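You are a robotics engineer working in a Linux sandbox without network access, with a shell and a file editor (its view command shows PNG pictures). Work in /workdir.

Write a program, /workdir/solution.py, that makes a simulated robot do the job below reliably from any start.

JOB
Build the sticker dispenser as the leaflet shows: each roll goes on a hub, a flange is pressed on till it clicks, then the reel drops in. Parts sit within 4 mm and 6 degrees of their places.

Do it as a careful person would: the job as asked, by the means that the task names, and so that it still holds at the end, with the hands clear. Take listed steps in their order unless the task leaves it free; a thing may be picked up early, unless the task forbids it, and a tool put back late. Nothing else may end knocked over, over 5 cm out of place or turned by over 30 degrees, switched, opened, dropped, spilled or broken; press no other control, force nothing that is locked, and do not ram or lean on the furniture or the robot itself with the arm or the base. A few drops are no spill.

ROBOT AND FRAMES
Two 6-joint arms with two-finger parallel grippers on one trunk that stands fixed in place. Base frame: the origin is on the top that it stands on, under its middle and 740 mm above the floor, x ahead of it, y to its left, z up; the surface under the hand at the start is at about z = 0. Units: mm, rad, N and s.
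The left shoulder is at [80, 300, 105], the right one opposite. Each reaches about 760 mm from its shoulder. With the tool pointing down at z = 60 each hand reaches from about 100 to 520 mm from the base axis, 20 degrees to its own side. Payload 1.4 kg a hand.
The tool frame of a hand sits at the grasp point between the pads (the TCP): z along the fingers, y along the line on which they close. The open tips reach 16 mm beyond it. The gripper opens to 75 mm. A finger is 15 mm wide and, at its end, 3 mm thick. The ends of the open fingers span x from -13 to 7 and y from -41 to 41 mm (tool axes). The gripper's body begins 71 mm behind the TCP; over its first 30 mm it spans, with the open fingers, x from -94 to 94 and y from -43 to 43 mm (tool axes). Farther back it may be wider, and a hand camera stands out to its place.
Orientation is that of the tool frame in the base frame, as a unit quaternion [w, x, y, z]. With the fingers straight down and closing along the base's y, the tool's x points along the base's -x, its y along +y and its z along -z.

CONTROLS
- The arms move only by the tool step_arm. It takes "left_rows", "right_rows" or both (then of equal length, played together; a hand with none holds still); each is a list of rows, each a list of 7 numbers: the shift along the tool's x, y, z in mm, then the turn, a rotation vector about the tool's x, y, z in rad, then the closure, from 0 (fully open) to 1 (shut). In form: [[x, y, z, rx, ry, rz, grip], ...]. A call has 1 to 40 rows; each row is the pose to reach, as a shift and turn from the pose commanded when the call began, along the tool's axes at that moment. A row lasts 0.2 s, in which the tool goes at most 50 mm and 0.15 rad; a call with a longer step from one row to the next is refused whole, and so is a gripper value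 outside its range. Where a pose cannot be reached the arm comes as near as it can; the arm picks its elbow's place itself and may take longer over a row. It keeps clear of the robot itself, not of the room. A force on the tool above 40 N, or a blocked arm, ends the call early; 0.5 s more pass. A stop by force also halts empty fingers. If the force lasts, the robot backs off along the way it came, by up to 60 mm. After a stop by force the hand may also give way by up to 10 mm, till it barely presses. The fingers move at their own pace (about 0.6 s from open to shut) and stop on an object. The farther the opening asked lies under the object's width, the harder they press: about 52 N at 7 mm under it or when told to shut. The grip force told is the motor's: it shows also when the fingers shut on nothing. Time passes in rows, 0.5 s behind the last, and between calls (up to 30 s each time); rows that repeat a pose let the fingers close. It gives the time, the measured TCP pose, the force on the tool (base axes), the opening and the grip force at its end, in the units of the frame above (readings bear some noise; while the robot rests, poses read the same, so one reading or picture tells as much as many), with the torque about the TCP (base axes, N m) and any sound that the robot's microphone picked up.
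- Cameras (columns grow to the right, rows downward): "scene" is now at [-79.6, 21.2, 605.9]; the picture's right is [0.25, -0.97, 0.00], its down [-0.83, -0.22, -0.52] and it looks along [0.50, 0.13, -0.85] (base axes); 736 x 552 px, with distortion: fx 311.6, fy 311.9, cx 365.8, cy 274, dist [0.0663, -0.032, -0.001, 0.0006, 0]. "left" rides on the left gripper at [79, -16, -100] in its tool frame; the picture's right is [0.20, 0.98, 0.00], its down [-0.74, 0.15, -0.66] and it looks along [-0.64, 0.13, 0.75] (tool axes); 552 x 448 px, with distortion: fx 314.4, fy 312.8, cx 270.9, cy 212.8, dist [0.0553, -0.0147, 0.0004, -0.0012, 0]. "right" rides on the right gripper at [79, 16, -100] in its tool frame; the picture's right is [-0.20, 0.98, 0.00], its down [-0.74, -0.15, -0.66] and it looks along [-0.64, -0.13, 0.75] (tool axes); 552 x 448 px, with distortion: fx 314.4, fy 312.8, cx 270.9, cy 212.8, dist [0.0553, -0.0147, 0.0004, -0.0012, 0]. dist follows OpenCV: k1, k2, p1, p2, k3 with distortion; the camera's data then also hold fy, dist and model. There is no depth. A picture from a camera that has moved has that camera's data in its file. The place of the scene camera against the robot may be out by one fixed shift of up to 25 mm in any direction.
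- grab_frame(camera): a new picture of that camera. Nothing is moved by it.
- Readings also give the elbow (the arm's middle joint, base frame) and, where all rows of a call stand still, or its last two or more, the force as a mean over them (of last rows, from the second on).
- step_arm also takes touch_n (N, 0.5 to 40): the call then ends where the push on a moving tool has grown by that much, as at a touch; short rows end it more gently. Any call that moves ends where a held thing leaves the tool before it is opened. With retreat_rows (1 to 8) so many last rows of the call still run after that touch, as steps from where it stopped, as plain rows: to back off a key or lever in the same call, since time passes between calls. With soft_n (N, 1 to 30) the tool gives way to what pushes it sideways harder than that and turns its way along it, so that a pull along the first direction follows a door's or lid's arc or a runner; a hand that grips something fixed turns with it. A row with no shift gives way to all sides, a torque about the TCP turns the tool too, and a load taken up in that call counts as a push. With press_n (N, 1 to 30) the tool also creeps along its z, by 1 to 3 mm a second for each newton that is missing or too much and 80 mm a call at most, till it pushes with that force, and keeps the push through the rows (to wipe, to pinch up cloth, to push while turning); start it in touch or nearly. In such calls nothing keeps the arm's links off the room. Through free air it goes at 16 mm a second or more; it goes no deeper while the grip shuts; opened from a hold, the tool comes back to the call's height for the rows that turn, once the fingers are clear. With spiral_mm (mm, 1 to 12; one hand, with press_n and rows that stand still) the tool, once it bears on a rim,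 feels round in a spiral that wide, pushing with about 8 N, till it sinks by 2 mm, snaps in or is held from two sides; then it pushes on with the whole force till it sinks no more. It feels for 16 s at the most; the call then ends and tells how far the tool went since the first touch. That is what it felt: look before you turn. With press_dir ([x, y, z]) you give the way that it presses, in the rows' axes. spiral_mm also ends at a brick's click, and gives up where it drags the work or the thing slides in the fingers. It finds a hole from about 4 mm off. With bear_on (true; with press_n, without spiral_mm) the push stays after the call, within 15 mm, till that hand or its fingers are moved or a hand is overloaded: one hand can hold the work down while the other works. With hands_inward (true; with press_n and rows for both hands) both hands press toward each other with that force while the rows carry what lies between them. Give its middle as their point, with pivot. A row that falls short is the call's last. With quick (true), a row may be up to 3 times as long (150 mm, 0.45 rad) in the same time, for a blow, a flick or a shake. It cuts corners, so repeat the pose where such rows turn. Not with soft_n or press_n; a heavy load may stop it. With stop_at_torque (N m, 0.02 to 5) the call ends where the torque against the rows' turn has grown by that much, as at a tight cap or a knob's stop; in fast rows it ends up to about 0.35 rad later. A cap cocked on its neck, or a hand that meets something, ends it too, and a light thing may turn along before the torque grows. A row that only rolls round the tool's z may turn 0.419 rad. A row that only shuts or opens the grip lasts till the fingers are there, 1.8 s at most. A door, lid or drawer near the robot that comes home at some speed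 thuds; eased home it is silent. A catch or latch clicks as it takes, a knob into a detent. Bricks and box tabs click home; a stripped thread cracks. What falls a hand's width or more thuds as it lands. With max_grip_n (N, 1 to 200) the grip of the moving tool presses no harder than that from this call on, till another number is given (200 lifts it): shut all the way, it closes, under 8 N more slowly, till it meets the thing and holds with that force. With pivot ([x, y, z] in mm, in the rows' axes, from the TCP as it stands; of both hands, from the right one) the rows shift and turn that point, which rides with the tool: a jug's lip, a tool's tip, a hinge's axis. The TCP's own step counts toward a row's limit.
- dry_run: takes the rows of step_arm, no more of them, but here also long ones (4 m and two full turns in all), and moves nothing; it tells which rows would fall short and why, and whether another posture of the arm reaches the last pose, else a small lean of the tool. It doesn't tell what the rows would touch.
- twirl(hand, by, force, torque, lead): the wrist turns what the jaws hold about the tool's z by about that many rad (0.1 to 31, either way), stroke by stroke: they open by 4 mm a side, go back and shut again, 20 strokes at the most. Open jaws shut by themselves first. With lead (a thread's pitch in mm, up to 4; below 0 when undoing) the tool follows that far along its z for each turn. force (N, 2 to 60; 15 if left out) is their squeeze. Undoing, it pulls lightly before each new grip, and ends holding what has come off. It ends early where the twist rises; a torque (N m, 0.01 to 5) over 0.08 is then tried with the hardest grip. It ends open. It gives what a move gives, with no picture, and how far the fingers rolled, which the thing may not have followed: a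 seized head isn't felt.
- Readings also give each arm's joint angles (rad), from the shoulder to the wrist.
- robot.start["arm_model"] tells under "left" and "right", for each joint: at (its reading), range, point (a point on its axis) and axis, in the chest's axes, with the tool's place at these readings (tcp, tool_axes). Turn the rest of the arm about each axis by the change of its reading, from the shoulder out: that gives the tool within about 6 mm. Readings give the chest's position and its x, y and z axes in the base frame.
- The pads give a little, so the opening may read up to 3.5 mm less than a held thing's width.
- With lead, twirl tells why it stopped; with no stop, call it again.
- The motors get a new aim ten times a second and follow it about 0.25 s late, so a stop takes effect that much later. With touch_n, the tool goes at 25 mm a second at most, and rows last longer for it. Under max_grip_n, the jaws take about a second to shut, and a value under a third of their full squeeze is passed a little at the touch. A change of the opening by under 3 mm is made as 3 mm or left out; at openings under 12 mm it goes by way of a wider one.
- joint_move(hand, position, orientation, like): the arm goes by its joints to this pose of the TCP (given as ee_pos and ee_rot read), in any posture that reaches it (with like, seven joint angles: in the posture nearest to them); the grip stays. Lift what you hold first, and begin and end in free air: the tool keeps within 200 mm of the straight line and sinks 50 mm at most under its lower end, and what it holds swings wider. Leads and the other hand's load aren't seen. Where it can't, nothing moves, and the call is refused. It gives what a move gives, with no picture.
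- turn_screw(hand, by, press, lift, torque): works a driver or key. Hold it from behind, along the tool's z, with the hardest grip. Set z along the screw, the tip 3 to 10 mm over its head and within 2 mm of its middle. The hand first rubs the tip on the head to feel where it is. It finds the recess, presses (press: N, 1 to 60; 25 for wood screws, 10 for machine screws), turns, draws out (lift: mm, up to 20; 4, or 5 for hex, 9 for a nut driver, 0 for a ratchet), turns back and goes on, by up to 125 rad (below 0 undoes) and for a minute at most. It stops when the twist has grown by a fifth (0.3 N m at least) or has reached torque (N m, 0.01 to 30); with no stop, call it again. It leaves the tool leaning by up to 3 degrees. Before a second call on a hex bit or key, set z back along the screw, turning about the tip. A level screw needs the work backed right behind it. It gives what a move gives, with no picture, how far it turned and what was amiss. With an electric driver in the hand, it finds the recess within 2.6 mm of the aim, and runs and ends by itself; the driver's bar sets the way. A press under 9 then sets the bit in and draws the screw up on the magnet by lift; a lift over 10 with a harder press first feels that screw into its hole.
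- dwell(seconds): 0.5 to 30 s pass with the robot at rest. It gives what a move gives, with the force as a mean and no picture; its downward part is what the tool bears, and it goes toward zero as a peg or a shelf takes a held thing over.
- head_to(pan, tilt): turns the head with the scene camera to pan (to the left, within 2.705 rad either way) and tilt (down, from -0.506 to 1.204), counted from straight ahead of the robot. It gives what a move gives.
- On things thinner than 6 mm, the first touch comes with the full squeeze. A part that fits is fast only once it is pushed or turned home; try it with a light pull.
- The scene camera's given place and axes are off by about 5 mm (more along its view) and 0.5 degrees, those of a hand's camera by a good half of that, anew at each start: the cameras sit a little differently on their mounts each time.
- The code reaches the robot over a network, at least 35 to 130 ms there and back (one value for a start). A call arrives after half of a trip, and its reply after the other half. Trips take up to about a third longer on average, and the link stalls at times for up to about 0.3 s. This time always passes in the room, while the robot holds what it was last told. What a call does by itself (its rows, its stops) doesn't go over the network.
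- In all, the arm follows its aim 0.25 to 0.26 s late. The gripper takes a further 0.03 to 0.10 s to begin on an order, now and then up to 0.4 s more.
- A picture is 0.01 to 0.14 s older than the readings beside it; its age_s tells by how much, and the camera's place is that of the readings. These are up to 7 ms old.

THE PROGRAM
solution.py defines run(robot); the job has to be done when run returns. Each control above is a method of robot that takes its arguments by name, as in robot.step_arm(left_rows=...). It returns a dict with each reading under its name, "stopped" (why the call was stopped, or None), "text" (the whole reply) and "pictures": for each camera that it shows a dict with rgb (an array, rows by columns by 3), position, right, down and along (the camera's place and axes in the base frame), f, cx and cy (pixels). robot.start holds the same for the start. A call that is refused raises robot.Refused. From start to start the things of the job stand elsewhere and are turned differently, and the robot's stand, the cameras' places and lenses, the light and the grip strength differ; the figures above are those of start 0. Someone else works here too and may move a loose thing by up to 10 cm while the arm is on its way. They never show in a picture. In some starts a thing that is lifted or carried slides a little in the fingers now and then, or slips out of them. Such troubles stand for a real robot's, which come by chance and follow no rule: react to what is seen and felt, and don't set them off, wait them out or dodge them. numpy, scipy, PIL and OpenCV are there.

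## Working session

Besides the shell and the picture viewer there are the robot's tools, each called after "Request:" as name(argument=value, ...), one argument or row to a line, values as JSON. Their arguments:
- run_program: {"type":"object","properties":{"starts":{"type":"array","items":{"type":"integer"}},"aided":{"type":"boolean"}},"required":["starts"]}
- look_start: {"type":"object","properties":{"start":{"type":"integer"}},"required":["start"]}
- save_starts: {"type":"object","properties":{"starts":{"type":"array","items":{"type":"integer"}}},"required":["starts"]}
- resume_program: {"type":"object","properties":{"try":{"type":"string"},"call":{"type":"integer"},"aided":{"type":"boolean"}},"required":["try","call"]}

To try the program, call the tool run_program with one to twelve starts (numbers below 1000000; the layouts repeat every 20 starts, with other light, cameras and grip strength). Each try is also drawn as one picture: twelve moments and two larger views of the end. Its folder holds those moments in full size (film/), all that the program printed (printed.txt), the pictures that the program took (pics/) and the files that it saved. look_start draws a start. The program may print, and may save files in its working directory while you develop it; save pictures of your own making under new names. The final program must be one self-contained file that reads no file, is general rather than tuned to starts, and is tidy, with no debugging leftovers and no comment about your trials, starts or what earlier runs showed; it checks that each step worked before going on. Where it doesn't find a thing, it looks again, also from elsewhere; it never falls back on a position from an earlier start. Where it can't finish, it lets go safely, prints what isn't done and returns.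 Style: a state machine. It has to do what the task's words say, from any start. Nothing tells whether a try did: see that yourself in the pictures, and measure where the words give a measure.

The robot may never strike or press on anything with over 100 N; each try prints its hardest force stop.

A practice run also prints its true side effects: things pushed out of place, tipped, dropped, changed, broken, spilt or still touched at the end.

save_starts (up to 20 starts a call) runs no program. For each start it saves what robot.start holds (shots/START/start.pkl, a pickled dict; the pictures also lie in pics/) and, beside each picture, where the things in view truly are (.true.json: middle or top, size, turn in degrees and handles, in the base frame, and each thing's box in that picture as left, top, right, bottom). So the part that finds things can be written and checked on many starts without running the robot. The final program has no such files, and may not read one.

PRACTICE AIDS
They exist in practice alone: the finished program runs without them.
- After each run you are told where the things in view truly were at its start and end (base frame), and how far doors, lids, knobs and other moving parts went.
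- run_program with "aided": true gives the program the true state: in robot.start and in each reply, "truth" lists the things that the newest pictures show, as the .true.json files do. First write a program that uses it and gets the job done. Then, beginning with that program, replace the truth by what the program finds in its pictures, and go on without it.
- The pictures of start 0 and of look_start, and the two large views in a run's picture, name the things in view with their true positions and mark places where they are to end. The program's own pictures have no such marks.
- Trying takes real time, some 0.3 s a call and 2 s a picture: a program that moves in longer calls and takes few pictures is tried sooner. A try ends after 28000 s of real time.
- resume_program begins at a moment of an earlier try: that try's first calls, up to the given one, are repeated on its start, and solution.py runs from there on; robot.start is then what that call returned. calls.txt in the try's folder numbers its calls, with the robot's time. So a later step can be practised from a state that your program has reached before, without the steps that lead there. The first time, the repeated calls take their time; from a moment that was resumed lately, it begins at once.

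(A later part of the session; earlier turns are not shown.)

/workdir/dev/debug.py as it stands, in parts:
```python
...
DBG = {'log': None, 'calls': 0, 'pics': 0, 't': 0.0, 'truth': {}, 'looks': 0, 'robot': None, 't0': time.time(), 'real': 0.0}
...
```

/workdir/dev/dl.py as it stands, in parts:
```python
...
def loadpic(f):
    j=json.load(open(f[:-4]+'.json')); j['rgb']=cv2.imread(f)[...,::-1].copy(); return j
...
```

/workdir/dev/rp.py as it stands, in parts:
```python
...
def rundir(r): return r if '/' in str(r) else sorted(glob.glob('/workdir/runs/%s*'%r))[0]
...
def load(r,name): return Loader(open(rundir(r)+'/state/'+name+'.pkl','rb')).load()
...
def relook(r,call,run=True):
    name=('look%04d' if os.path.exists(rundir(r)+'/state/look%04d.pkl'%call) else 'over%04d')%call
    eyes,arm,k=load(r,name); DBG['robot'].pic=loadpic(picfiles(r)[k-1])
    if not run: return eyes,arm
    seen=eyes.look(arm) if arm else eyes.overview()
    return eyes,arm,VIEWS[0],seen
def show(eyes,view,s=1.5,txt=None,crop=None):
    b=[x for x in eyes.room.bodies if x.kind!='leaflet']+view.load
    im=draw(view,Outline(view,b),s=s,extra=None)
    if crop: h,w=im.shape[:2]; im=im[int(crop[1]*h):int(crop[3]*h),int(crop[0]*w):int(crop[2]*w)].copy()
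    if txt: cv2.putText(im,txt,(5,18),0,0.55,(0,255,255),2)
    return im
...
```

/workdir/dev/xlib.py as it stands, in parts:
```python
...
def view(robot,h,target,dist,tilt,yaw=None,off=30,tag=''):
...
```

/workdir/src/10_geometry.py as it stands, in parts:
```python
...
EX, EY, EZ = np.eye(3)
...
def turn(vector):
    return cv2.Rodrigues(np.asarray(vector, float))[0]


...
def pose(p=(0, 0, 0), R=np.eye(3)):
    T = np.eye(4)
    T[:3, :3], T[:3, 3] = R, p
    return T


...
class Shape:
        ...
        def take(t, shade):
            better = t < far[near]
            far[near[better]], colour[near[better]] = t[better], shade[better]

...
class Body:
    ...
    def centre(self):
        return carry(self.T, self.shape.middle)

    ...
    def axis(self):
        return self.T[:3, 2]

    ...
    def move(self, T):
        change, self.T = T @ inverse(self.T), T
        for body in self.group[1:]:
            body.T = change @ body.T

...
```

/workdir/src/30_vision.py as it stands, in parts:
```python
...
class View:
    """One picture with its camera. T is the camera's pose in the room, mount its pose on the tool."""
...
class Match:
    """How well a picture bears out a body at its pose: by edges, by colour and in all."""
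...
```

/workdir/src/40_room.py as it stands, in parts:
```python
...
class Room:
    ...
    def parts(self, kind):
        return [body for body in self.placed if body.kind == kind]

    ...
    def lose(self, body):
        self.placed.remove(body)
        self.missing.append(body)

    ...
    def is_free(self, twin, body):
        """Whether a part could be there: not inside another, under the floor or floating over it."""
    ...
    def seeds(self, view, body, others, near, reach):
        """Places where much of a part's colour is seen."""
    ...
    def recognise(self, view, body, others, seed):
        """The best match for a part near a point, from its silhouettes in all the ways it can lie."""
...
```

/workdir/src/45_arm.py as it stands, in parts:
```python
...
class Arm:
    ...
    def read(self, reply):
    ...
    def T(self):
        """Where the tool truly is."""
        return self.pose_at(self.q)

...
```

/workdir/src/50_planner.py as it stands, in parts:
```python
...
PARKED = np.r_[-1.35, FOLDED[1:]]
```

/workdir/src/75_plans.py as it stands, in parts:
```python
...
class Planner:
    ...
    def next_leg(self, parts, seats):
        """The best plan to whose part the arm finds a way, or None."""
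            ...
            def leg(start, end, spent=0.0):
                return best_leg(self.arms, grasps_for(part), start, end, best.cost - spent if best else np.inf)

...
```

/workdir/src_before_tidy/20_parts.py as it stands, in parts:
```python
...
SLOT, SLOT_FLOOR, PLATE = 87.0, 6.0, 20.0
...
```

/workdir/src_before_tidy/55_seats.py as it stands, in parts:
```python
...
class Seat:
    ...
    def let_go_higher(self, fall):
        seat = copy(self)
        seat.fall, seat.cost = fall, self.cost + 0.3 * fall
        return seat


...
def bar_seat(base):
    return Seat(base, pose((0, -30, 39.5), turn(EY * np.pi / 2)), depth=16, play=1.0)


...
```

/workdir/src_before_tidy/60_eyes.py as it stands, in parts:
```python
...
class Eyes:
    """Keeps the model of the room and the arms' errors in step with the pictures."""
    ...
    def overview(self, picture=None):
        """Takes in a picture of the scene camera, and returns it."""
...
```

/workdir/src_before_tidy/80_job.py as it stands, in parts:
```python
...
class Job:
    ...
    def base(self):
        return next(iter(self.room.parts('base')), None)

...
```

View /workdir/pics/a.png

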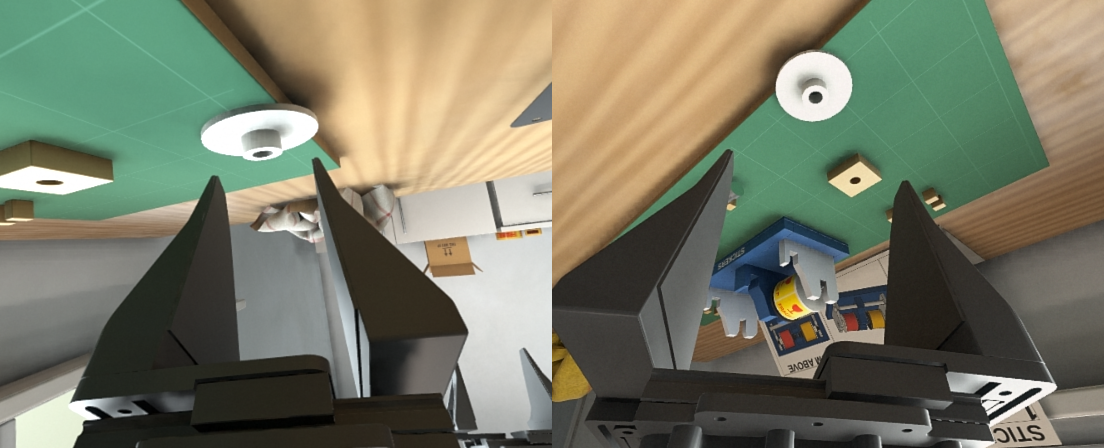

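```bash
cd /workdir && grep -n -A14 "PLAN the flange on the red" runs/048_start90418/notes.txt | cut -c1-160 | head -40; cat runs/047_start90418/pics/326_right.json | head -c 600; echo; cat dev/common.py | head -30; sed -n '/def picture/,/def anchor/p' src/45_arm.py
```

```text
300:[268 440s] PLAN the flange on the red roll | flange [ 175.4 -228.6   11.7] right lean 8 cost 7.6 to [ 316.5 -156.4   77. ] hub
301-[268 440s] == take (604/691)
302-[268 440s] travel left 1
303-[269 449s] travel right 3
304-[271 454s]   look 91 r [-0.6 -0.8 -0.1] [ 0.2 -0.5  0.2] bfh
305-[271 454s] take miss 36.0 [-1.7  0.7 -0.3] [ 0.3  0.8 -0.2]
306-[273 457s] at grasp [-0.  -0.4 -1.1]
307-[274 458s] gap 18.9 20 58.3
308-[276 460s]   look 92 r [ 0.4 -0.3 -0.3] [ 0.2 -0.5 -0.2] fbh
309-[276 460s] == bring (625/714)
310-[276 460s] travel right 2
311-[278 465s]   look 93 r [0.7 0.4 1.3] [-0.3 -0.1  0. ] fh hub[-0.3 -1.3  0. ]
312-[278 465s] bring [-0.3 -1.4 -0.2] [-0.3  0.   0. ]
313-[280 468s]   look 94 r [-0.1  0.5  0. ] [-0.2 -0.   0.1] fh
314-[280 468s] == insert (636/725)
{"position": [185.0, 99.7, 75.1], "right": [-0.9169, 0.3781, 0.1276], "down": [0.1786, 0.1026, 0.9786], "along": [0.357, 0.92, -0.1617], "f": 314.4, "cx": 270.9, "cy": 212.8, "fy": 312.8, "dist": [0.0553, -0.0147, 0.0004, -0.0012, 0], "model": "radial", "age_s": 0.034}
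exec(open('/workdir/dev/dl.py').read())
def q2R(q): return Rotation.from_quat([q[1],q[2],q[3],q[0]]).as_matrix()
KIND={'reel hub':'hub','reel flange':'flange','red sticker roll':'red','yellow sticker roll':'yellow','side cheek':'cheek','peel bar':'bar','dispenser base':'base','green work board':'board'}
def from_truth(truth):
    B=[]
    for t in truth:
        k=KIND.get(t['name']); c=np.array(t['centre']); T=None
        if k=='board': T=pose((c[0],c[1],9))
        elif k=='base': T=yawed((c[0],c[1],9),t['yaw']*DEG)
        elif k=='cheek': T=yawed((c[0],c[1],9),np.pi)
        elif k=='bar': T=pose(c,turn(EX*np.pi/2))
        elif k and t.get('tilt')==0: T=pose((c[0],c[1],t['foot_top_z'][0]))
        if T is not None: B.append(Body(k,T))
    return B
def set_gripper(v,h,gap,M):
    v.mount=M; g=gripper_body(h,gap)
    for hl in g.shape.hulls: v.hide(carry(inverse(M),hl[2]))
    return g
    def picture(self):
        """A picture from this hand, placed by the readings."""
        view = View(self.robot.grab_frame(camera=self.name)['pictures'][self.name])
        gripper = gripper_body(self.name, self.gap)
        if self.gap > 70 and len(self.mounts) < 9:
            self.find_fingers(view, gripper)
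        H = self.sensitivity(self.q, self.given)
        view.T, view.mount, view.cov = self.T @ self.mount, self.mount, H @ self.cov @ H.T
        for _, _, corners in gripper.shape.hulls:
            view.hide(carry(inverse(self.mount), corners))
        view.load = [gripper] + [self.load] * bool(self.load)
        return view

    def find_fingers(self, view, gripper):
        """Learns from the fingers' edges how the camera sits on the tool."""
        view.mount, gripper.cov = self.given, spread((3.5, 2, 4), 0.3)
        match = fit(view, gripper, [], reach=(5, 3, 2))
        if match.edges > 0.35:
            self.mounts.append(twist_to(np.eye(4), match.T, gripper.centre))
            self.mount = inverse(nudged(np.eye(4), np.median(self.mounts, 0), gripper.centre)) @ self.given

    def learn(self, before, view, cov):
        """Takes in that the camera was found at view.T, with this covariance, rather than at before."""
        gain = self.cov @ self.sensitivity(self.q, self.given).T @ np.linalg.inv(view.cov)
        self.error += gain @ twist_to(before, view.T, before[:3, 3])
        self.cov = self.cov - gain @ (view.cov - cov) @ gain.T
        self.cov = (self.cov + self.cov.T) / 2 + np.diag(np.r_[np.full(6, 0.01 * DEG), np.full(12, 0.0)] ** 2)

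    # -------- moves

    def anchor(self):
```

```bash
cd /workdir && cat > dev/z1.py <<'EOF'
exec(open('/workdir/dev/rp.py').read())
job=load('048_start917734','job_decide0250') if os.path.exists(rundir('048_start917734')+'/state/job_decide0250.pkl') else load('048_start917734','job_decide0252')
room=job.room
bar=room.parts('bar')[0]; room.lose(bar)
for b in list(room.placed):
    if b.kind in('red','hub','flange'): room.placed.remove(b)
for n in (451,452,453,454,455,456,457,458,471):
    DBG['robot'].pic=loadpic('/workdir/runs/047_start917734/pics/%d_scene.png'%n)
    job.arms[0].q=PARKED; job.arms[1].q=PARKED
    v=job.eyes.overview()
    print(n,[(b.kind,b.centre.round(),b.axis.round(2)) for b in room.placed if b.kind!='base'],[b.kind for b in room.missing], job.eyes.scene_shift)
    if n==451:
        others=[o for o in room.bodies if o is not bar]
        for s in room.seeds(v,bar,others,None,150):
            m=room.recognise(v,bar,others,s); print('  seed',s,m.body.centre,m.body.axis.round(2),'seen %.2f edges %.2f col %.2f spill %.2f score %.2f'%(m.seen,m.edges,m.colour,m.spill,m.score),m.distinct,room.is_free(m.body,bar))
        cv2.imwrite('/workdir/pics/a.png',show(job.eyes,v,1.5))
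EOF
python3 dev/z1.py
```

```text
451 [('bar', array([  6., 283.,   8.]), array([ 0., -1.,  0.]))] [] [ -0.3  -3.3 -17.8]
  seed [565. 842.   2.] [618.5 927.8   8. ] [-0.  1.  0.] seen 1.00 edges 0.01 col 1.00 spill 0.92 score -1.48 False True
  seed [ 619. -580.    2.] [ 673.8 -570.7    8. ] [ 1.  0. -0.] seen 1.00 edges 0.23 col 0.94 spill 0.66 score -0.47 False True
  seed [430.  77.  11.] [370.1  49.5  51.2] [-0.9 -0.2  0.3] seen 0.95 edges 0.31 col 0.75 spill 0.14 score 0.19 True True
  seed [-20. 257.   2.] [  6.4 283.4   8. ] [ 0. -1.  0.] seen 0.87 edges 0.45 col 0.86 spill 0.00 score 0.65 True True
  seed [ -20. -265.    2.] [   9.4 -289.2    8. ] [-0. -1.  0.] seen 0.47 edges 0.65 col 0.76 spill 0.02 score 0.42 True True
452 [('bar', array([  6., 283.,   8.]), array([ 0., -1.,  0.]))] [] [ -0.2  -3.4 -17.8]
453 [('bar', array([  6., 283.,   8.]), array([ 0., -1.,  0.]))] [] [ -0.1  -3.4 -17.7]
454 [('bar', array([  6., 283.,   8.]), array([ 0., -1.,  0.]))] [] [ -0.1  -3.4 -17.7]
455 [('bar', array([  6., 283.,   8.]), array([ 0., -1.,  0.]))] [] [ -0.   -3.5 -17.6]
456 [('bar', array([  6., 283.,   8.]), array([ 0., -1.,  0.]))] [] [  0.   -3.5 -17.6]
457 [('bar', array([  6., 283.,   8.]), array([ 0., -1.,  0.]))] [] [  0.1  -3.5 -17.5]
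458 [('bar', array([  6., 283.,   8.]), array([ 0., -1.,  0.]))] [] [  0.1  -3.5 -17.5]
471 [('bar', array([  6., 283.,   8.]), array([ 0., -1.,  0.]))] [] [  0.1  -3.6 -17.5]
```

View /workdir/pics/a.png

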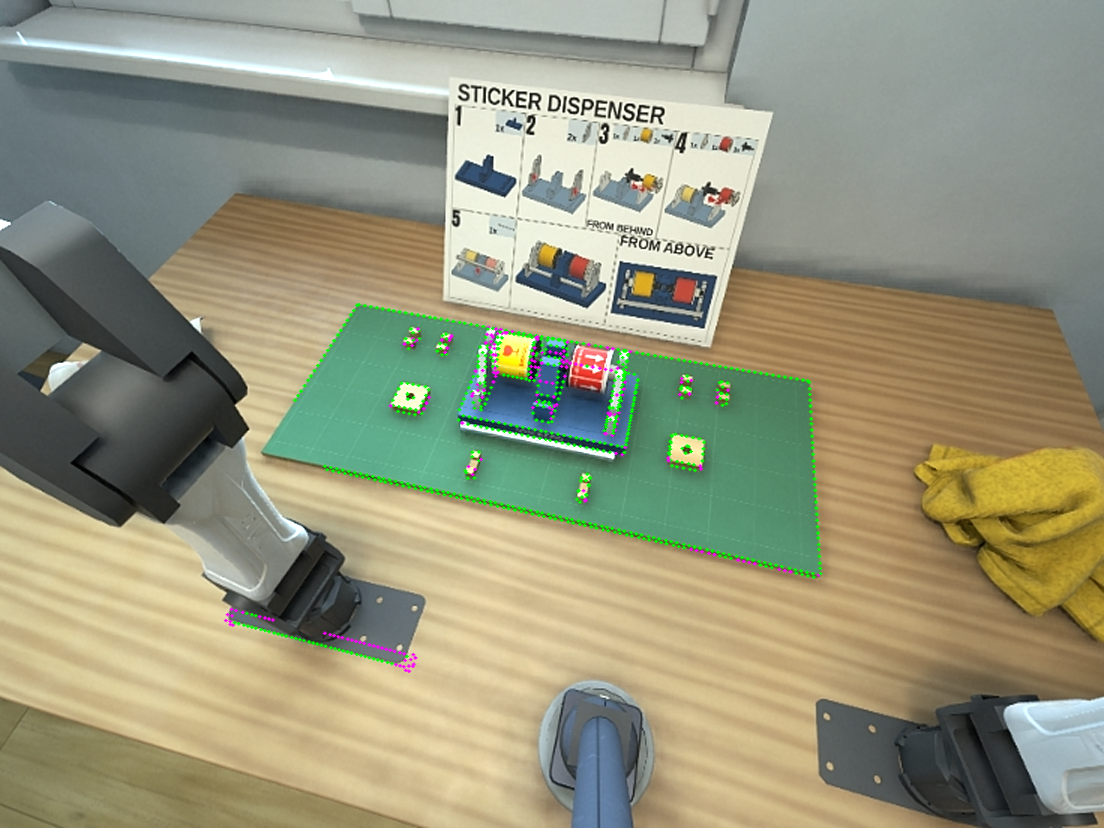

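```bash
cd /workdir && sed -n 1,16p src/50_planner.py; sed -n 44,200p src/50_planner.py; cat src/75_plans.py
```

```text
# ---------------------------------------------------------------- grasps

class Grasp:
    """A part's pose in the tool frame: one of its points between the pads, its top leaning towards the camera."""

    def __init__(self, point, lean, width, spin=0, depth=7.0, cost=0.0):
        R = turn(-EY * lean * DEG) @ DOWN @ turn(EZ * spin * DEG)
        self.T, self.width, self.cost = pose(EZ * depth - R @ point, R), width, cost
        self.lean = lean  #D

    def as_held(self, T):
        grasp = copy(self)
        grasp.T = T
        return grasp




def stage_of(part):
    """A hub is called a spool once it has its roll, and a reel with the flange on."""
    return (part.kind, 'spool', 'reel')[len(part.riders)]


def grasps_for(part):
    return GRASPS[stage_of(part)]


@lru_cache(maxsize=None)
def symmetries(kind):
    """The poses in which a part looks as it does in its own frame."""
    if kind == 'cheek':
        return np.eye(4)[None]
    spins = [yawed((0, 0, 0), a) for a in np.arange(24) * 15 * DEG]
    flip = pose(2 * SHAPES[kind].middle, turn(EX * np.pi))
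    return np.array(spins + [T @ flip for T in spins if kind in ('yellow', 'red', 'bar')])


# ---------------------------------------------------------------- planning

def surface(bodies):
    """Points all over some bodies."""
    return np.vstack([carry(body.T, body.shape.edges(eye)[0][k::9])
                      for body in members(bodies) for k, eye in ((0, 999 * EX), (4, 999 * EY))])


def spread_over(poses, points):
    return (points @ poses[:, :3, :3].transpose(0, 2, 1) + poses[:, None, :3, 3]).reshape(-1, 3)


def clearance(obstacles, poses, points, radii, far=20.0):
    """How near some balls on the tool come to the obstacles or the table, at each of the tool's poses."""
    points, radii = spread_over(poses, points), np.tile(radii, len(poses))
    room = np.minimum(distance(obstacles, points, far + radii), points[:, 2]) - radii
    return room.reshape(len(poses), -1).min(1)


def awkwardness(q):
    """The cost of working at these joint angles; endless where they leave no room to correct."""
    room, cramped = slack(q), 30 - elbow_room(q)
    cost = 12 * np.maximum(0.25 - room, 0) + 0.15 * q[..., 5] ** 2 + 0.3 * (q[..., 4] - np.pi / 2) ** 2
    cost += 2.5 * np.maximum(1.2 - q[..., 2], 0)
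    return np.where((room > 0.05) & (cramped < 22), cost + 0.2 * np.maximum(cramped, 0), np.inf)


class Stance:
    """A tool pose T at which a part is taken or left. The empty hand comes and goes along its fingers."""

    BACK = 36.0

    def __init__(self, T, cost, opening):
        self.T, self.cost, self.opening = T, cost, opening

    @property
    def hover(self):
        return self.T @ pose((0, 0, -self.BACK))


class Station:
    """A pose of a part, from or to which it goes straight up or down by rise, among some obstacles."""

    def __init__(self, room, part, T, rise, obstacles, taking, blocked=False):
        self.room, self.part, self.rise, self.taking, self.blocked = room, part.twin(T), rise, taking, blocked
        self.obstacles = [body for body in obstacles + room.posts
                          if np.linalg.norm(body.centre - self.part.centre) < body.shape.radius + 380]
        self.known, self.barred = {}, set()

    def options(self, arm, grasp):
        """The tool's poses for a grasp, the cheapest for the arm first, and the best stance if known."""
        if (arm, grasp) not in self.known:
            poses = self.part.T @ symmetries(self.part.kind) @ inverse(grasp.T)
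            ways = np.array([poses, poses @ pose((0, 0, -Stance.BACK)), pose((0, 0, self.rise)) @ poses])
            cost = awkwardness(arm.joints(ways)).max(0) + 1.2 * (1 + poses[:, 2, 2])
            cost += (1.5 if self.taking else 4) * np.maximum(poses[:, 2, :3] @ arm.mount[:3, 2] + 0.5, 0)
            points, radii = hand_cloud(arm.name, grasp.width)
            too_low = (poses[:, 2, :3] @ points.T + poses[:, 2, 3:] - radii).min(1) < 1
            cost[too_low | self.blocked | ((arm, grasp) in self.barred)] = np.inf
            order = np.argsort(cost)
            self.known[arm, grasp] = [poses[order], cost[order], None]
        return self.known[arm, grasp]

    def bound(self, arm, grasp):
        _, costs, best = self.options(arm, grasp)
        return best.cost if best else costs[0]

    def stance(self, arm, grasp):
        entry = self.options(arm, grasp)
        if entry[2] is None:
            best = Stance(None, np.inf, 0)
            for T, cost in zip(*entry[:2]):
                if cost >= best.cost - 0.1:
                    break
                for spare, extra in ((20, 0), (11, 1)) if self.taking else ((9, 0),):
                    opening = min(grasp.width + spare, OPEN)
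                    total = cost + extra
                    total += self.crowding(arm, T, grasp.width, opening) if total < best.cost else np.inf
                    best = Stance(T, total, opening) if total < best.cost else best
            entry[2] = best
        return entry[2]

    def is_open(self, arms):
        """Whether any hand can work here at all."""
        return any(self.stance(*pair).cost < np.inf for pair in product(arms, grasps_for(self.part)))

    def crowding(self, arm, T, width, opening):
        """The cost of how near the hand comes to other things on its ways in and out."""
        empty = np.array([T @ pose((0, 0, -back)) for back in (0, 10, 22, Stance.BACK)])
        laden = np.array([shifted(T, EZ * up) for up in np.linspace(0, self.rise, 4)])
        opened, closed = hand_cloud(arm.name, opening), hand_cloud(arm.name, width)
        room = clearance(self.obstacles, empty, *opened).min()
        if room > 1:
            room = min(room, clearance(self.obstacles, laden, *closed).min())
        if room <= 1 or clearance(self.part.group, empty, *opened, far=3).min() < -0.5:
            return np.inf
        cloth = (self.room.over_clutter(carry(T, opened[0])) - opened[1]).min()
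        return 8 / room + 0.05 * max(-cloth, 0)


class Leg:
    """One arm takes a part with one grasp and leaves it elsewhere."""

    def __init__(self, arm, grasp, take, leave):
        self.arm, self.grasp, self.take = arm, grasp, take
        self.cost = 3 + grasp.cost + arm.mishaps[grasp] + take.cost + leave.cost


def best_leg(arms, grasps, start, end, limit=np.inf):
    """The cheapest leg between two stations, or None if there is none under the limit."""
    def bound(pair):
        first, second = (start, end) if len(start.known) > len(end.known) else (end, start)
        cost = 3 + pair[1].cost + first.bound(*pair)
        return cost + second.bound(*pair) if cost < limit else np.inf
    best = None
    for pair in sorted(product(arms, grasps), key=bound):
        if bound(pair) < limit - 0.3 and end.stance(*pair) and bound(pair) < limit - 0.3:
            leg = Leg(*pair, start.stance(*pair), end.stance(*pair))
            if leg.cost < limit:
                best, limit = leg, leg.cost
    return best


def way_clearance(room, arm, path, obstacles):
    """For each set of joint angles, how near the arm and its load come to anything."""
    points, radii = hand_cloud(arm.name, round(arm.gap))
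    if arm.load:
        load = surface([arm.load])
        points, radii = np.vstack([points, load]), np.r_[radii, np.zeros(len(load))]
    poses = np.array([arm.pose_at(q) for q in path])
    links = np.array([skeleton(arm.side, q)[0][2:] for q in path]).reshape(-1, 3)
    cloth = (room.over_clutter(spread_over(poses, points)).reshape(len(path), -1) - radii).min(1)
    return np.min([clearance(obstacles, poses, points, radii, far=30), np.maximum(cloth + 20, 12),
                   distance(obstacles, links, 80).reshape(len(path), -1).min(1) - 45], axis=0)


# ---------------------------------------------------------------- choosing what to do

def apart(thing, others):
    """How far across the table a part or a seat is from the nearest of some others."""
    return min((np.linalg.norm((thing.T - other.T)[:2, 3]) for other in others), default=np.inf)


class Plan:
    """A leg that takes a part to a seat. Its cost includes that of the way on from there."""

    def __init__(self, leg, part, seat, onward=0.0):
        self.leg, self.arm, self.part, self.seat = leg, leg.arm, part, seat
        self.cost, self.troubles = leg.cost + seat.cost + onward, 0


class Planner:
    """Finds the next leg on the way of some part to some seat."""

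    DETOUR = 20.0

    def __init__(self, room, hands, arms):
        self.room, self.hands, self.arms = room, hands, arms
        self.dead_ends = defaultdict(set)

    def source(self, part):
        """The station at which a part is taken where it is now, without the grasps to which no way leads."""
        station = self.hands.source(part)
        station.barred = self.dead_ends[part]
        return station

    def next_leg(self, parts, seats):
        """The best plan to whose part the arm finds a way, or None."""
        self.dead_ends.clear()
        for _ in range(12):
            plan = self.delivery(parts, seats)
            plan = self.unburdening(plan) or plan if plan else self.toppling(parts) or self.clearing(parts, seats)
            if not plan or self.hands.way(plan.arm, PARKED, plan.arm.joints(plan.leg.take.hover)) is not None:
                return plan
            self.dead_ends[plan.part].add((plan.arm, plan.leg.grasp))
        return None

    def delivery(self, parts, seats):
        """A direct plan or, where there is none or it has gone wrong before, the cheapest of all."""
        plan = self.direct(parts, seats)
        if plan and not plan.arm.mishaps[plan.leg.grasp]:
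            return plan
        plans = plan, self.relayed(parts, seats) or self.relayed(parts, seats, twice=True)
        return min(filter(None, plans), key=lambda plan: plan.cost, default=None)

    def direct(self, parts, seats):
        """The cheapest plan that brings one of the parts to one of the seats, or None."""
        best = None
        for part in parts:
            source = self.source(part)
            for seat in seats:
                limit = best.cost - seat.cost if best else np.inf
                leg = best_leg(self.arms, grasps_for(part), source, self.hands.target(part, seat), limit)
                best = Plan(leg, part, seat) if leg else best
        return best

    def relayed(self, parts, seats, twice=False, avoid=()):
        """The first of the legs that lead to one of the seats by way of a rest, or of two rests; or None."""
        best = None
        for part in parts:
            def leg(start, end, spent=0.0):
                return best_leg(self.arms, grasps_for(part), start, end, best.cost - spent if best else np.inf)

            source, targets = self.source(part), [self.hands.target(part, seat) for seat in seats]
            targets = [target for target in targets if target.is_open(self.arms)]
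            stops = self.rests_away(part, avoid) if targets and source.is_open(self.arms) else []
            stops.sort(key=lambda stop: np.linalg.norm(stop.T[:3, 3] - (part.centre + seats[0].T[:3, 3]) / 2))
            if twice:
                targets = [self.hands.target(part, stop) for stop in stops
                           if any(leg(self.hands.source(part, stop.T), target) for target in targets)]
            for k, stop in enumerate(stops):
                if best and k >= 32:
                    break
                first = leg(source, self.hands.target(part, stop), 4)
                onward = first and self.hands.source(part, stop.T)
                for target in targets if first else ():
                    second = leg(onward, target, first.cost + stop.cost)
                    best = Plan(first, part, stop, second.cost) if second else best
        return best

    def rests_away(self, part, things):
        """The rests for a part that are well away from some parts and seats."""
        return [stop for stop in rests(self.room, part) if apart(stop, things) > 130]

    def unburdening(self, plan):
        """A plan that first takes away a hub that leans on another plan's part, to a block if it can; or None."""
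        hubs, things = self.room.parts('hub'), [plan.part, plan.seat]
        blocks = [block for block in block_seats(self.room.board) if not any(map(block.holds, hubs))]
        for hub in hubs if plan.part.kind != 'hub' else ():
            if not hub.level and distance([plan.part], surface([hub])).min() < 2:
                onward = not hub.riders and (self.direct([hub], blocks) or self.relayed([hub], blocks, avoid=things))
                return onward or self.direct([hub], self.rests_away(hub, things))
        return None

    def toppling(self, parts):
        """A plan that turns an overturned flange well past its edge and lets it tip onto its face, or None."""
        for part in [part for part in parts if part.kind == 'flange' and part.axis[2] < 0]:
            for tilt, up in ((65, 0), (70, 20), (70, 40), (75, 60)):
                plan = self.direct([part], rests(self.room, part, turn(EY * tilt * DEG), up))
                if plan:
                    return plan
        return None

    def clearing(self, parts, seats):
        """A plan that takes away a loose part that is in the way, or None."""
        things, holders = parts + seats, [seat.holder for seat in seats]
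        loose = [body for body in self.room.placed
                 if body.kind != 'base' and body not in holders and apart(body, things) < 190]
        for body in sorted(loose, key=lambda body: apart(body, things)):
            self.room.placed.remove(body)
            others = [part for part in parts if part is not body]
            helps = self.direct(others, seats) or self.relayed(others, seats)
            self.room.placed.append(body)
            plan = helps and self.direct([body], self.rests_away(body, things))
            if plan:
                return plan
        return None

    def workplace(self, base, colour):
        """The bare hub and the block with which a reel is made most easily."""
        def cost(parts, seat):
            plan = self.direct(parts, [seat])
            return plan.cost if plan else self.DETOUR

        def setting_up(hub, block):
            plan = self.direct([hub], [block]) or self.relayed([hub], [block])
            return plan.cost if plan else 2 * self.DETOUR

        options, hubs = [], self.room.parts('hub')
        for block in block_seats(self.room.board):
            there = [hub for hub in hubs if block.holds(hub)]
            for hub in [hub for hub in there or hubs if not hub.riders]:
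                total, T = 0 if there else setting_up(hub, block), hub.T
                hub.move(block.T)
                total += cost(self.room.parts(colour), roll_seat(hub)) + cost(self.room.parts('flange'), flange_seat(hub))
                hub.riders = [Body(colour, roll_seat(hub).T), Body('flange', flange_seat(hub).T)]
                total += cost([hub], reel_seat(base, colour))
                hub.riders = []
                hub.move(T)
                options.append((total, hub, block))
        note('workplaces', np.array([o[0] for o in options]))  #D
        return min(options, key=lambda option: option[0], default=(0, None, None))[1:]
```

```bash
cd /workdir && cat > dev/z2.py <<'EOF'
exec(open('/workdir/dev/rp.py').read())
_rel=Eyes.relocate
def rel(self,view,body,poor):
    others=[o for o in self.room.bodies if o is not body]+view.load
    now=Match(view,body,others)
    print(body.kind,'now %.2f %.2f %.2f'%(now.seen,now.edges,now.colour),'refit %.2f %.2f %.2f'%(poor.seen,poor.edges,poor.colour),poor.body.centre-body.centre)
    _rel(self,view,body,poor)
Eyes.relocate=rel
for c in (277,289,301): relook('048_start917734',c)
Eyes.relocate=_rel
job=load('048_start917734','job_decide0252'); room=job.room
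bar=room.parts('bar')[0]; base=job.base
for b in list(room.placed):
    if b.kind in('red','hub','flange'): room.placed.remove(b)
DBG['robot'].pic=loadpic('/workdir/runs/047_start917734/pics/451_scene.png'); room.lose(bar)
v=View(DBG['robot'].pic); job.arms[0].q=PARKED; job.arms[1].q=PARKED
v=job.eyes.overview()
if bar in room.placed: room.lose(bar)
print([a.error[6:9] for a in job.arms], base.centre, PLATE)
others=[o for o in room.bodies if o is not bar]
for s in room.seeds(v,bar,others,base.centre-[90,0,0],200):
    m=room.recognise(v,bar,others,s); print('  seed',s,m.body.centre,m.body.axis.round(2),'seen %.2f edges %.2f col %.2f spill %.2f score %.2f'%(m.seen,m.edges,m.colour,m.spill,m.score),m.distinct,room.is_free(m.body,bar))
room.missing.remove(bar); room.placed.append(bar)
for dx in (70,72,74,76,80):
    bar.move(pose((base.centre[0]-dx,base.centre[1],17),turn(EX*np.pi/2))); t=time.time()
    p=job.planner.next_leg([bar],[bar_seat(base),bar_seat(base).let_go_higher(8)])
    print(dx,p and (p.arm.name,p.cost,p.leg.take.opening,p.leg.take.T[:3,2].round(2),p.seat.holder.kind),'%.1fs'%(time.time()-t))
EOF
python3 dev/z2.py; cat src/25_gripper.py; sed -n 1,65p src/20_parts.py
```

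```text
red now 0.98 0.20 0.17 refit 0.98 0.73 0.19 [-0.2  0.9  1.7]
red now 0.98 0.42 0.14 refit 0.98 0.67 0.16 [ 0.5 -1.5  1.4]
red now 1.00 0.22 0.21 refit 1.00 0.70 0.23 [-0.9 -1.2  2.5]
[array([-34.1,  -6.5,  -0.9]), array([-0.8,  0. , -9.1])] [354.  126.1  51.4] 20.0
  seed [412.  77.  31.] [341.4  43.4  57.9] [-0.9 -0.1  0.3] seen 0.96 edges 0.27 col 0.63 spill 0.24 score -0.10 False False
  seed [295. 167.  31.] [275.3 128.1  16.5] [ 0. -1. -0.] seen 1.00 edges 0.59 col 0.26 spill 0.00 score 0.97 False True
  seed [286.  59.  11.] [286.6 126.6  16.5] [-0. -1. -0.] seen 1.00 edges 0.44 col 0.91 spill 0.00 score 0.72 True True
  seed [403. 194.  31.] [321.9 204.   89. ] [-0.1  0.2 -1. ] seen 0.72 edges 0.32 col 0.73 spill 0.19 score 0.06 True False
70 None 6.6s
72 None 6.6s
74 None 6.4s
76 ('left', np.float64(17.484518080219456), 22, array([ 0.3, -0. , -1. ]), 'base') 3.2s
80 ('right', np.float64(12.323458300672735), 22, array([-0. ,  0.3, -1. ]), 'base') 4.4s
# ---------------------------------------------------------------- the gripper

SIDE = {'left': 1.0, 'right': -1.0}
OPEN = 75.0
TIP = 15.5


@lru_cache(maxsize=64)
def gripper_shape(hand, gap):
    """Fingers and rail in the tool frame. The finger on the camera's side has a long bracket."""
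    shape, near = Shape(), -SIDE[hand]
    for s in (1, -1):
        def at(*points):
            return [(x, s * (y + gap / 2), z) for x, y, z in points]
        tip, nail, knuckle, root = at((5.3, 0, TIP), (5.3, 2.75, TIP), (5.5, 7.55, -11.8), (5.7, 20.7, -43.5))
        pad, heel, corner, back = at((5.4, 0, 1.7), (5.7, 2.8, -45), (-5.7, 0, TIP), (-18.15, 0, 1.7))
        rear = at((-46.5, 1.95, -29.6))[0]
        shape.lines += [(tip, nail), (nail, knuckle), (knuckle, root), (tip, pad), (pad, heel),
                        (tip, corner), (corner, back), (back, rear)]
        shape.hull([tip, nail, knuckle, pad, corner, back] + at((-5.7, 2.75, TIP), (-30, 7.5, -11.8)), BLACK)
        shape.hull([knuckle, root, pad, heel, back] + at((-30, 7.5, -11.8), (-56, 2.6, -40), (-56, 20, -43.5)), BLACK)
        shape.hull(at(*product((5.7, -66), (3, 21), [-43.5]), *product((5.7, -94), (3, 21), (-53, -61.9))), BLACK)
        if s == near:
            shape.lines.append(at((5.7, 4, -61.9), (5.7, 19, -61.9)))
            shape.hull(at(*product((-40, -88), (-36, 22), (-63.5, -71))), BLACK)
        else:
            shape.lines.append(at((5.7, -28, -63.5), (5.7, -3, -63.5)))
            shape.hull(at(*product((5.7, -40), (-36, 22), (-63.5, -71))), BLACK)
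    if gap > 60:
        shape.lines.append(((-1.9, near * 4, -70), (-1.9, near * 34, -70)))
    return shape.box((-88, -1.9), (-45, 45), (-92, -70.1), BLACK, False).done(1.0)


def gripper_body(hand, gap):
    body = Body('gripper', np.eye(4), shape=gripper_shape(hand, round(gap * 2) / 2))
    body.held = True
    return body


@lru_cache(maxsize=64)
def hand_cloud(hand, gap):
    """Points (tool frame) that stand for the hand, and how far each is to stay from things."""
    points = []
    for s, z in product((1, -1), (TIP, 12, 8, 4, 0, -4, -8, -13, -19, -26, -35, -44, -54, -62)):
        back = np.interp(z, (-54, -44, -29.6, TIP), (-91.5, -70, -46.5, -5.7))
        outer = np.interp(z, (-62, -43.5, -11.8, TIP), (21, 21, 7.5, 2.75))
        for x in np.linspace(5.5, back, 3 + int((5.5 - back) / 12)):
            for y in (np.interp(z, (-45, 1.7), (2.8, 0)), outer):
                points.append((x, s * (gap / 2 + y), z, np.interp(z, (-60, -10), (3, 0))))
    for x, y in product(np.linspace(-86, 2, 8), np.linspace(-42, 42, 7)):
        points.append((x, y, -69, 8))
    for x, y in product((-86, 2), np.linspace(-42, 42, 7)):
        points.append((x, y, -86, 9))
    side = -SIDE[hand]
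    points += [(-44, 0, -115, 38), (-44, 0, -145, 38), (-44, 0, -180, 46),
               (85, 16 * side, -108, 29), (55, 10 * side, -125, 22), (20, 5 * side, -125, 22)]
    points = np.array(points, float)
    return points[:, :3], points[:, 3]
# ---------------------------------------------------------------- the parts

BOARD_TOP, BOARD_HALF = 9.0, np.array([140.0, 340.0])
BLOCKS, BLOCK_TOP = [(-20, -185), (-20, 185)], 12.0
STANDS = [(85, -200), (85, 200)]
BAR_REST = (-100.5, 0, 14)
PROFILE = [(-45, 0), (-45, 46), (-39.5, 46), (-36.6, 41), (-36.6, 27.5), (-23.4, 27.5), (-23.4, 41), (-13.2, 55),
           (-4, 79), (8.5, 79), (12.4, 71), (12.4, 53.6), (23.6, 53.6), (23.6, 71), (27.5, 79), (39, 79),
           (45, 73), (45, 0)]
SLOT, SLOT_FLOOR, PLATE = 87.0, 6.0, 20.0
ROLL_SEAT, FLANGE_SEAT, HUB_LENGTH = 22.0, 66.0, 88.0


def board_shape():
    shape = Shape().box((-140, 140), (-340, 340), (-BOARD_TOP, -0.5), GREEN)
    for (x, y), (u, v) in zip(BLOCKS, STANDS):
        shape.box((x - 20, x + 20), (y - 20, y + 20), (0, BLOCK_TOP), WOOD).ring(5.5, BLOCK_TOP, x, y)
        for a, b in product((-1, 1), (-25, 25)):
            shape.box((u + a * 5.8, u + a * 14.6), (v + b - 6, v + b + 6), (0, 13.2), WOOD)
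    for a, y in product((-1, 1), (-70, 70)):
        shape.box((-100.1 + a * 7.2, -100.1 + a * 15.8), (y - 4.9, y + 4.9), (0, 13.8), WOOD)
        shape.box((-100.1, -100.1 + a * 7.2), (y - 4.9, y + 4.9), (0, 8), WOOD, False)
    return shape.done()


def base_shape():
    """Along x from slot to slot, with the reels' notches towards +y."""
    shape = Shape().plate([(y, z + SLOT_FLOOR if z else PLATE) for y, z in PROFILE], 11.9, BLUE)
    shape.lines += Shape().box((-110, 110), (-60, 60), (2, PLATE), BLUE).lines
    for s in (-1, 1):
        rim = [(s * (SLOT + a * 6.55), b * 45.5, PLATE) for a, b in ((-1, -1), (1, -1), (1, 1), (-1, 1))]
        shape.lines += zip(rim, rim[1:] + rim[:1])
        shape.box((s * (SLOT + 6.5), s * 110), (-60, 60), (0, PLATE), BLUE, False)
        shape.box((-110, 110), (s * 45.5, s * 60), (0, PLATE), BLUE, False)
    shape.box((6.5 - SLOT, SLOT - 6.5), (-60, 60), (0, PLATE), BLUE, False)
    return shape.box((-110, 110), (-60, 60), (0, SLOT_FLOOR), BLUE, False).done()


def hub_shape():
    shape = Shape().drum(4.8, 0, 10, BLACK).drum(9.9, 10, 19, BLACK).drum(28.9, 19, ROLL_SEAT, BLACK)
    shape.drum(11.85, ROLL_SEAT, 63, BLACK).drum(9.5, 63, FLANGE_SEAT, BLACK, rims=False).ring(9.5, FLANGE_SEAT)
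    shape.drum(4.85, FLANGE_SEAT, HUB_LENGTH - 1.6, BLACK, rims=False)
    return shape.drum(3.3, HUB_LENGTH - 3, HUB_LENGTH, BLACK, rims=False).ring(3.3, HUB_LENGTH).done()


def leaflet_shape():
    """A sheet that leans back from its foot, which runs along y."""
    corners = [(x + t, y, z) for x, z in ((0, 4), (150, 261)) for y in (-210, 210) for t in (0, 3)]
    shape = Shape().hull(corners, WHITE)
    rim = [corners[k] for k in (0, 2, 6, 4)]
    shape.lines += zip(rim, rim[1:] + rim[:1])
    return shape.done(4.0)


def roll_shape(colour):
    return Shape().drum(27.2, 0, 42, colour, WHITE).ring(12.7, 0).ring(12.7, 42).done()


SHAPES = {
    'board': board_shape(), 'base': base_shape(), 'cheek': Shape().plate(PROFILE, 4.85, WHITE).done(),
    'hub': hub_shape(), 'yellow': roll_shape(YELLOW), 'red': roll_shape(RED),
    'flange': Shape().drum(29.1, 0, 3, WHITE).drum(10, 3, 12, WHITE).ring(5.15, 0).ring(5.15, 12).done(),
    'bar': Shape().drum(5.5, -95, 95, STEEL, rims=False).drum(8, -100, -95, STEEL).drum(8, 95, 100, STEEL).done(),
    'leaflet': leaflet_shape(),
}
```

```bash
cd /workdir && for f in runs/0[2-4]*/notes.txt; do grep -B3 "left the tool" $f | grep -v "^--" | cut -c1-70 | tr '\n' '|' | sed "s#^#$(basename $(dirname $f)) #; s/\$/\n/" ; done | cut -c1-330 | tail -22; cat dev/h_flip.py; sed -n '/def anchor/,$p' src/45_arm.py
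```

```text
023_start30 [93 160s]   look 6 r [-0.  -0.1  0.8] [ 0.2 -0.3 -0. ] yb|[95 162s]   look 7 r [-0.7  1.   0.4] [ 0.2 -0.1  0.3] y|[97 164s]   look 8 r [-1.   0.2 -0.5] [ 0.1 -0.2 -0.1] ybh|[98 167s] REPLY step_arm stopped in row 8 (right hand): the held thing|
024_start30 [138 217s]   look 4 r [1.6 0.1 1. ] [-0.1 -0.5 -0.4] hbB hub[-1.9  0. |[138 217s] == bring (27/97)|[138 217s] travel right 3|[139 220s] REPLY step_arm stopped in row 3 (right hand): the held thin|[168 272s]   look 14 l [-0.1 -0.3 -0.6] [-0.1  0.1  0.1] hb hub[-1.6  |[168 272s] == bring (79/160)|[168 272s] travel left
026_start35 [309 507s] take miss 36.0 [ 1.4 -2.   0.3] [-0.3  0.5 -0.2]|[313 512s] at grasp [0.3 0.2 0.7]|[314 514s] gap 10.9 11 53.3|[315 516s] REPLY step_arm stopped in row 6 (right hand): the held thin|
032_start53 [141 218s]   look 48 r [-0.7 -0.2 -0.6] [-0.   0.  -0.1] y|[141 218s] == bring (217/338)|[141 218s] travel right 2|[142 221s] REPLY step_arm stopped in row 6 (right hand): the held thin|[166 251s]   look 58 r [ 0.5  1.2 -0.9] [ 0.1 -0.   0. ] y yellow[-1. |[166 251s] == bring (247/375)|[166 251s] travel right 2|[167 
034_start48 [47 93s] take miss 22 [-1.3  1.6  0.6] [-0.  -0.1  0.1]|[52 98s] at grasp [-0.3  0.9 -0.8]|[53 100s] gap 20.5 21 51.3|[54 104s] REPLY step_arm stopped in row 16 (right hand): the held thin|
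034_start61 [261 398s]   look 89 l [-0.6 -0.8  0.3] [-0.  -0.  -0.1] r red[0.9 0.1|[261 398s] == bring (432/613)|[261 398s] travel left 2|[262 401s] REPLY step_arm stopped in row 6 (left hand): the held thing|
039_start67 [58 110s]   look 19 l [-0.  -0.6  0.1] [-0.2 -0.1 -0.1] chrf cheek[-1.|[58 110s] == bring (148/211)|[58 110s] travel left 2|[59 113s] REPLY step_arm stopped in row 11 (left hand): the held thing|
039_start68 [407 671s]   look 145 r [ 0.9 -1.  -1.3] [-0.3 -0.1 -0. ] b|[407 671s] == bring (871/1068)|[407 671s] travel right 3|[408 674s] REPLY step_arm stopped in row 4 (right hand): the held thin|
040_start102 [58 114s]   look 21 r [-0.1 -0.4 -0.1] [ 0.2  0.1 -0. ] hbB|[58 114s] == bring (110/199)|[58 114s] travel right 3|[59 118s] REPLY step_arm stopped in row 11 (right hand): the held thin|
040_start103 [33 62s]   look 11 l [ 0.6  0.6 -0.3] [ 0.  -0.1  0.1] chy cheek[-2.2 |[33 62s] == bring (49/94)|[33 62s] travel left 3|[34 65s] REPLY step_arm stopped in row 5 (left hand): the held thing l|
040_start105 [345 574s] take miss 36.0 [0.1 2.  1.1] [ 0.2 -0.1 -0.1]|[347 578s] at grasp [-0.5  0.1  1. ]|[348 579s] gap 22.8 24 52.5|[349 581s] REPLY step_arm stopped in row 7 (right hand): the held thin|
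043_start140 [391 562s]   look 137 r [ 1.  -1.3  1.3] [ 0.3 -0.1 -0.3] hbB hub[-2.1|[391 562s] == bring (821/981)|[391 562s] travel right 3|[392 567s] REPLY step_arm stopped in row 7 (right hand): the held thin|
048_start917734 [247 417s]   look 91 l [-0.2  0.4  0.1] [-0.2 -0.5  0. ] rf|[247 417s] == bring (596/693)|[247 417s] travel left 3|[248 420s] REPLY step_arm stopped in row 9 (left hand): the held thing|
# test hook: flips the flanges first, stops once the flipped one is fitted
orig=Planner.next_leg
def next_leg(self,parts,seats):
    if parts[0].kind=='flange' and not DBG.get('flipped'):
        for part in parts:
            for tilt,up in ((115,40),(115,60),(112,80),(115,100)):
                plan=part.axis[2]>0 and job.planner.direct([part],rests(job.room,part,turn(EY*tilt*DEG),up))
                if plan:
                    note('FLIP',tilt,up); return plan
        DBG['flipped']=True; job.effort.clear()
    return orig(self,parts,seats)
Planner.next_leg=next_leg
    def anchor(self):
        """Gives the arm a command in absolute terms, from which later rows are counted."""
        q = np.clip(self.q, LOW + 0.02, HIGH - 0.02)
        T = skeleton(self.side, q)[1]
        try:
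            self.read(self.robot.joint_move(hand=self.name, position=T[:3, 3].tolist(), like=np.insert(q, 2, 0).tolist(),
                                            orientation=np.roll(Rotation.from_matrix(T[:3, :3]).as_quat(), 1).tolist()))
            self.anchored = True
        except self.robot.Refused:
            self.anchored = False
        self.aim = q

    def play(self, path, **options):
        """Commands joint angles, a row for each. Returns why the arm was stopped, or None."""
        for k in range(0, len(path), 40):
            back = inverse(skeleton(self.side, self.aim)[1])
            steps = [back @ skeleton(self.side, q)[1] for q in path[k:k + 40]]
            rows = [[*T[:3, 3].tolist(), *turn_vector(T[:3, :3]).tolist(), self.closure] for T in steps]
            self.read(self.robot.step_arm(**{self.name + '_rows': rows}, **options))
            self.aim = path[k:k + 40][-1]
            if self.reply['stopped'] or 'out of reach' in self.reply['text']:
                self.aim, self.anchored, self.sag = self.q, False, np.zeros(6)
            if self.reply['stopped']:
                return self.reply['stopped']
        return None

    def drive(self, corners, pace=30.0):
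        """Goes through joint angles in rows of pace mm, leading each joint by its friction's lag."""
        path, last, moved = [], self.aim, corners[0] - self.q
        lead = self.LAG * (np.tanh(moved / (0.12 * DEG)) + np.tanh(moved / (1.5 * DEG))) / 2
        self.sag = self.sag * np.exp(-abs(corners[-1] - self.q).max() / 0.5)
        for before, q in zip(corners[:1] + corners, corners):
            lead = np.clip(lead + 0.6 * (q - before), -self.LAG, self.LAG)
            path += self.rows(last, q + lead + self.sag, pace)
            last = path[-1]
        return self.play(path)

    def rows(self, start, end, pace):
        count = 2 + int(span(self.side, start, end) / pace)
        return list(np.clip(np.linspace(start, end, count)[1:], LOW + 0.003, HIGH - 0.003))

    def line(self, goal, start=None):
        """Joint angles along the straight way of the tool to a pose."""
        start = self.T if start is None else start
        twist = twist_to(start, goal, start[:3, 3])
        count = 1 + int(np.linalg.norm(twist[:3]) / 6 + np.linalg.norm(twist[3:]) / 0.06)
        path = self.joints(np.array([nudged(start, twist * (k + 1) / count, start[:3, 3]) for k in range(count)]))
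        if slack(path).min() < -0.03:
            raise Trouble('a move is out of reach')
        return list(path)

    def glide(self, goal, pace=10.0):
        return self.drive(self.line(goal), pace)

    def push(self, goal, point, force):
        """Aims so far beyond a pose that a point on the tool pushes there with a force."""
        q = self.joints(goal)
        give = self.sensitivity(q, pose(point))[:3, :6].T @ force / self.STIFFNESS
        return self.play(self.rows(self.aim, q + give + self.sag, 4))

    def lean_against(self, goal, gain):
        """Learns from what is left of the way to a pose how far the joints sag."""
        self.sag = np.clip(self.sag + gain * np.nan_to_num(self.joints(goal) - self.q), -1.5 * DEG, 1.5 * DEG)

    def miss(self, goal, point):
        """The shift of a point on the tool (given in its frame) and the turn that are left to a pose."""
        return twist_to(self.T, goal, carry(self.T, point))

    def settle(self, goal, point, within=1.0, tries=4):
        """Corrects by the readings till a point on the tool is where it belongs."""
        for _ in range(tries):
            if np.linalg.norm(self.miss(goal, point) * [1, 1, 0.8, 30, 30, 30]) < within:
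                return
            if self.glide(goal) or np.linalg.norm(self.miss(goal, point)[:3]) > 9:
                raise Trouble('the %s hand does not get to its place' % self.name)
            self.lean_against(goal, 0.3)

    def lower_load(self):
        """Goes straight down, as far as the arm reaches, till the load touches something."""
        drop = self.load.twin(self.T @ self.load.T).lowest() + 5
        path = self.joints(np.array([shifted(self.T, -EZ * down) for down in np.arange(0, max(drop, 1), 5)]))
        self.play(self.rows(self.aim, self.q, 10) + [q for q in path if slack(q) > 0], touch_n=12)

    def forget_load(self):
        """Returns the load, with its pose given in the room again."""
        part, self.load = self.load, None
        part.move(self.T @ part.T)
        for body in part.group:
            body.held = False
        part.cov, part.inspected = spread(1.5, 2), False
        return part

    def set_gap(self, gap, **options):
        self.closure = float(np.clip(1 - gap / OPEN, 0, 1))
        return self.play([self.aim] * 2, **options)


def span(side, a, b):
    """The length of the way between two sets of joint angles; turns count by what a row allows."""
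    poses = [skeleton(side, a + (b - a) * f)[1] for f in np.linspace(0, 1, 2 + int(abs(b - a).max() / 0.25))]
    steps = np.array([twist_to(A, B, A[:3, 3]) for A, B in zip(poses, poses[1:])])
    return max(np.linalg.norm(steps[:, :3], axis=1).max(), 310 * np.linalg.norm(steps[:, 3:], axis=1).max()) * len(steps)
```

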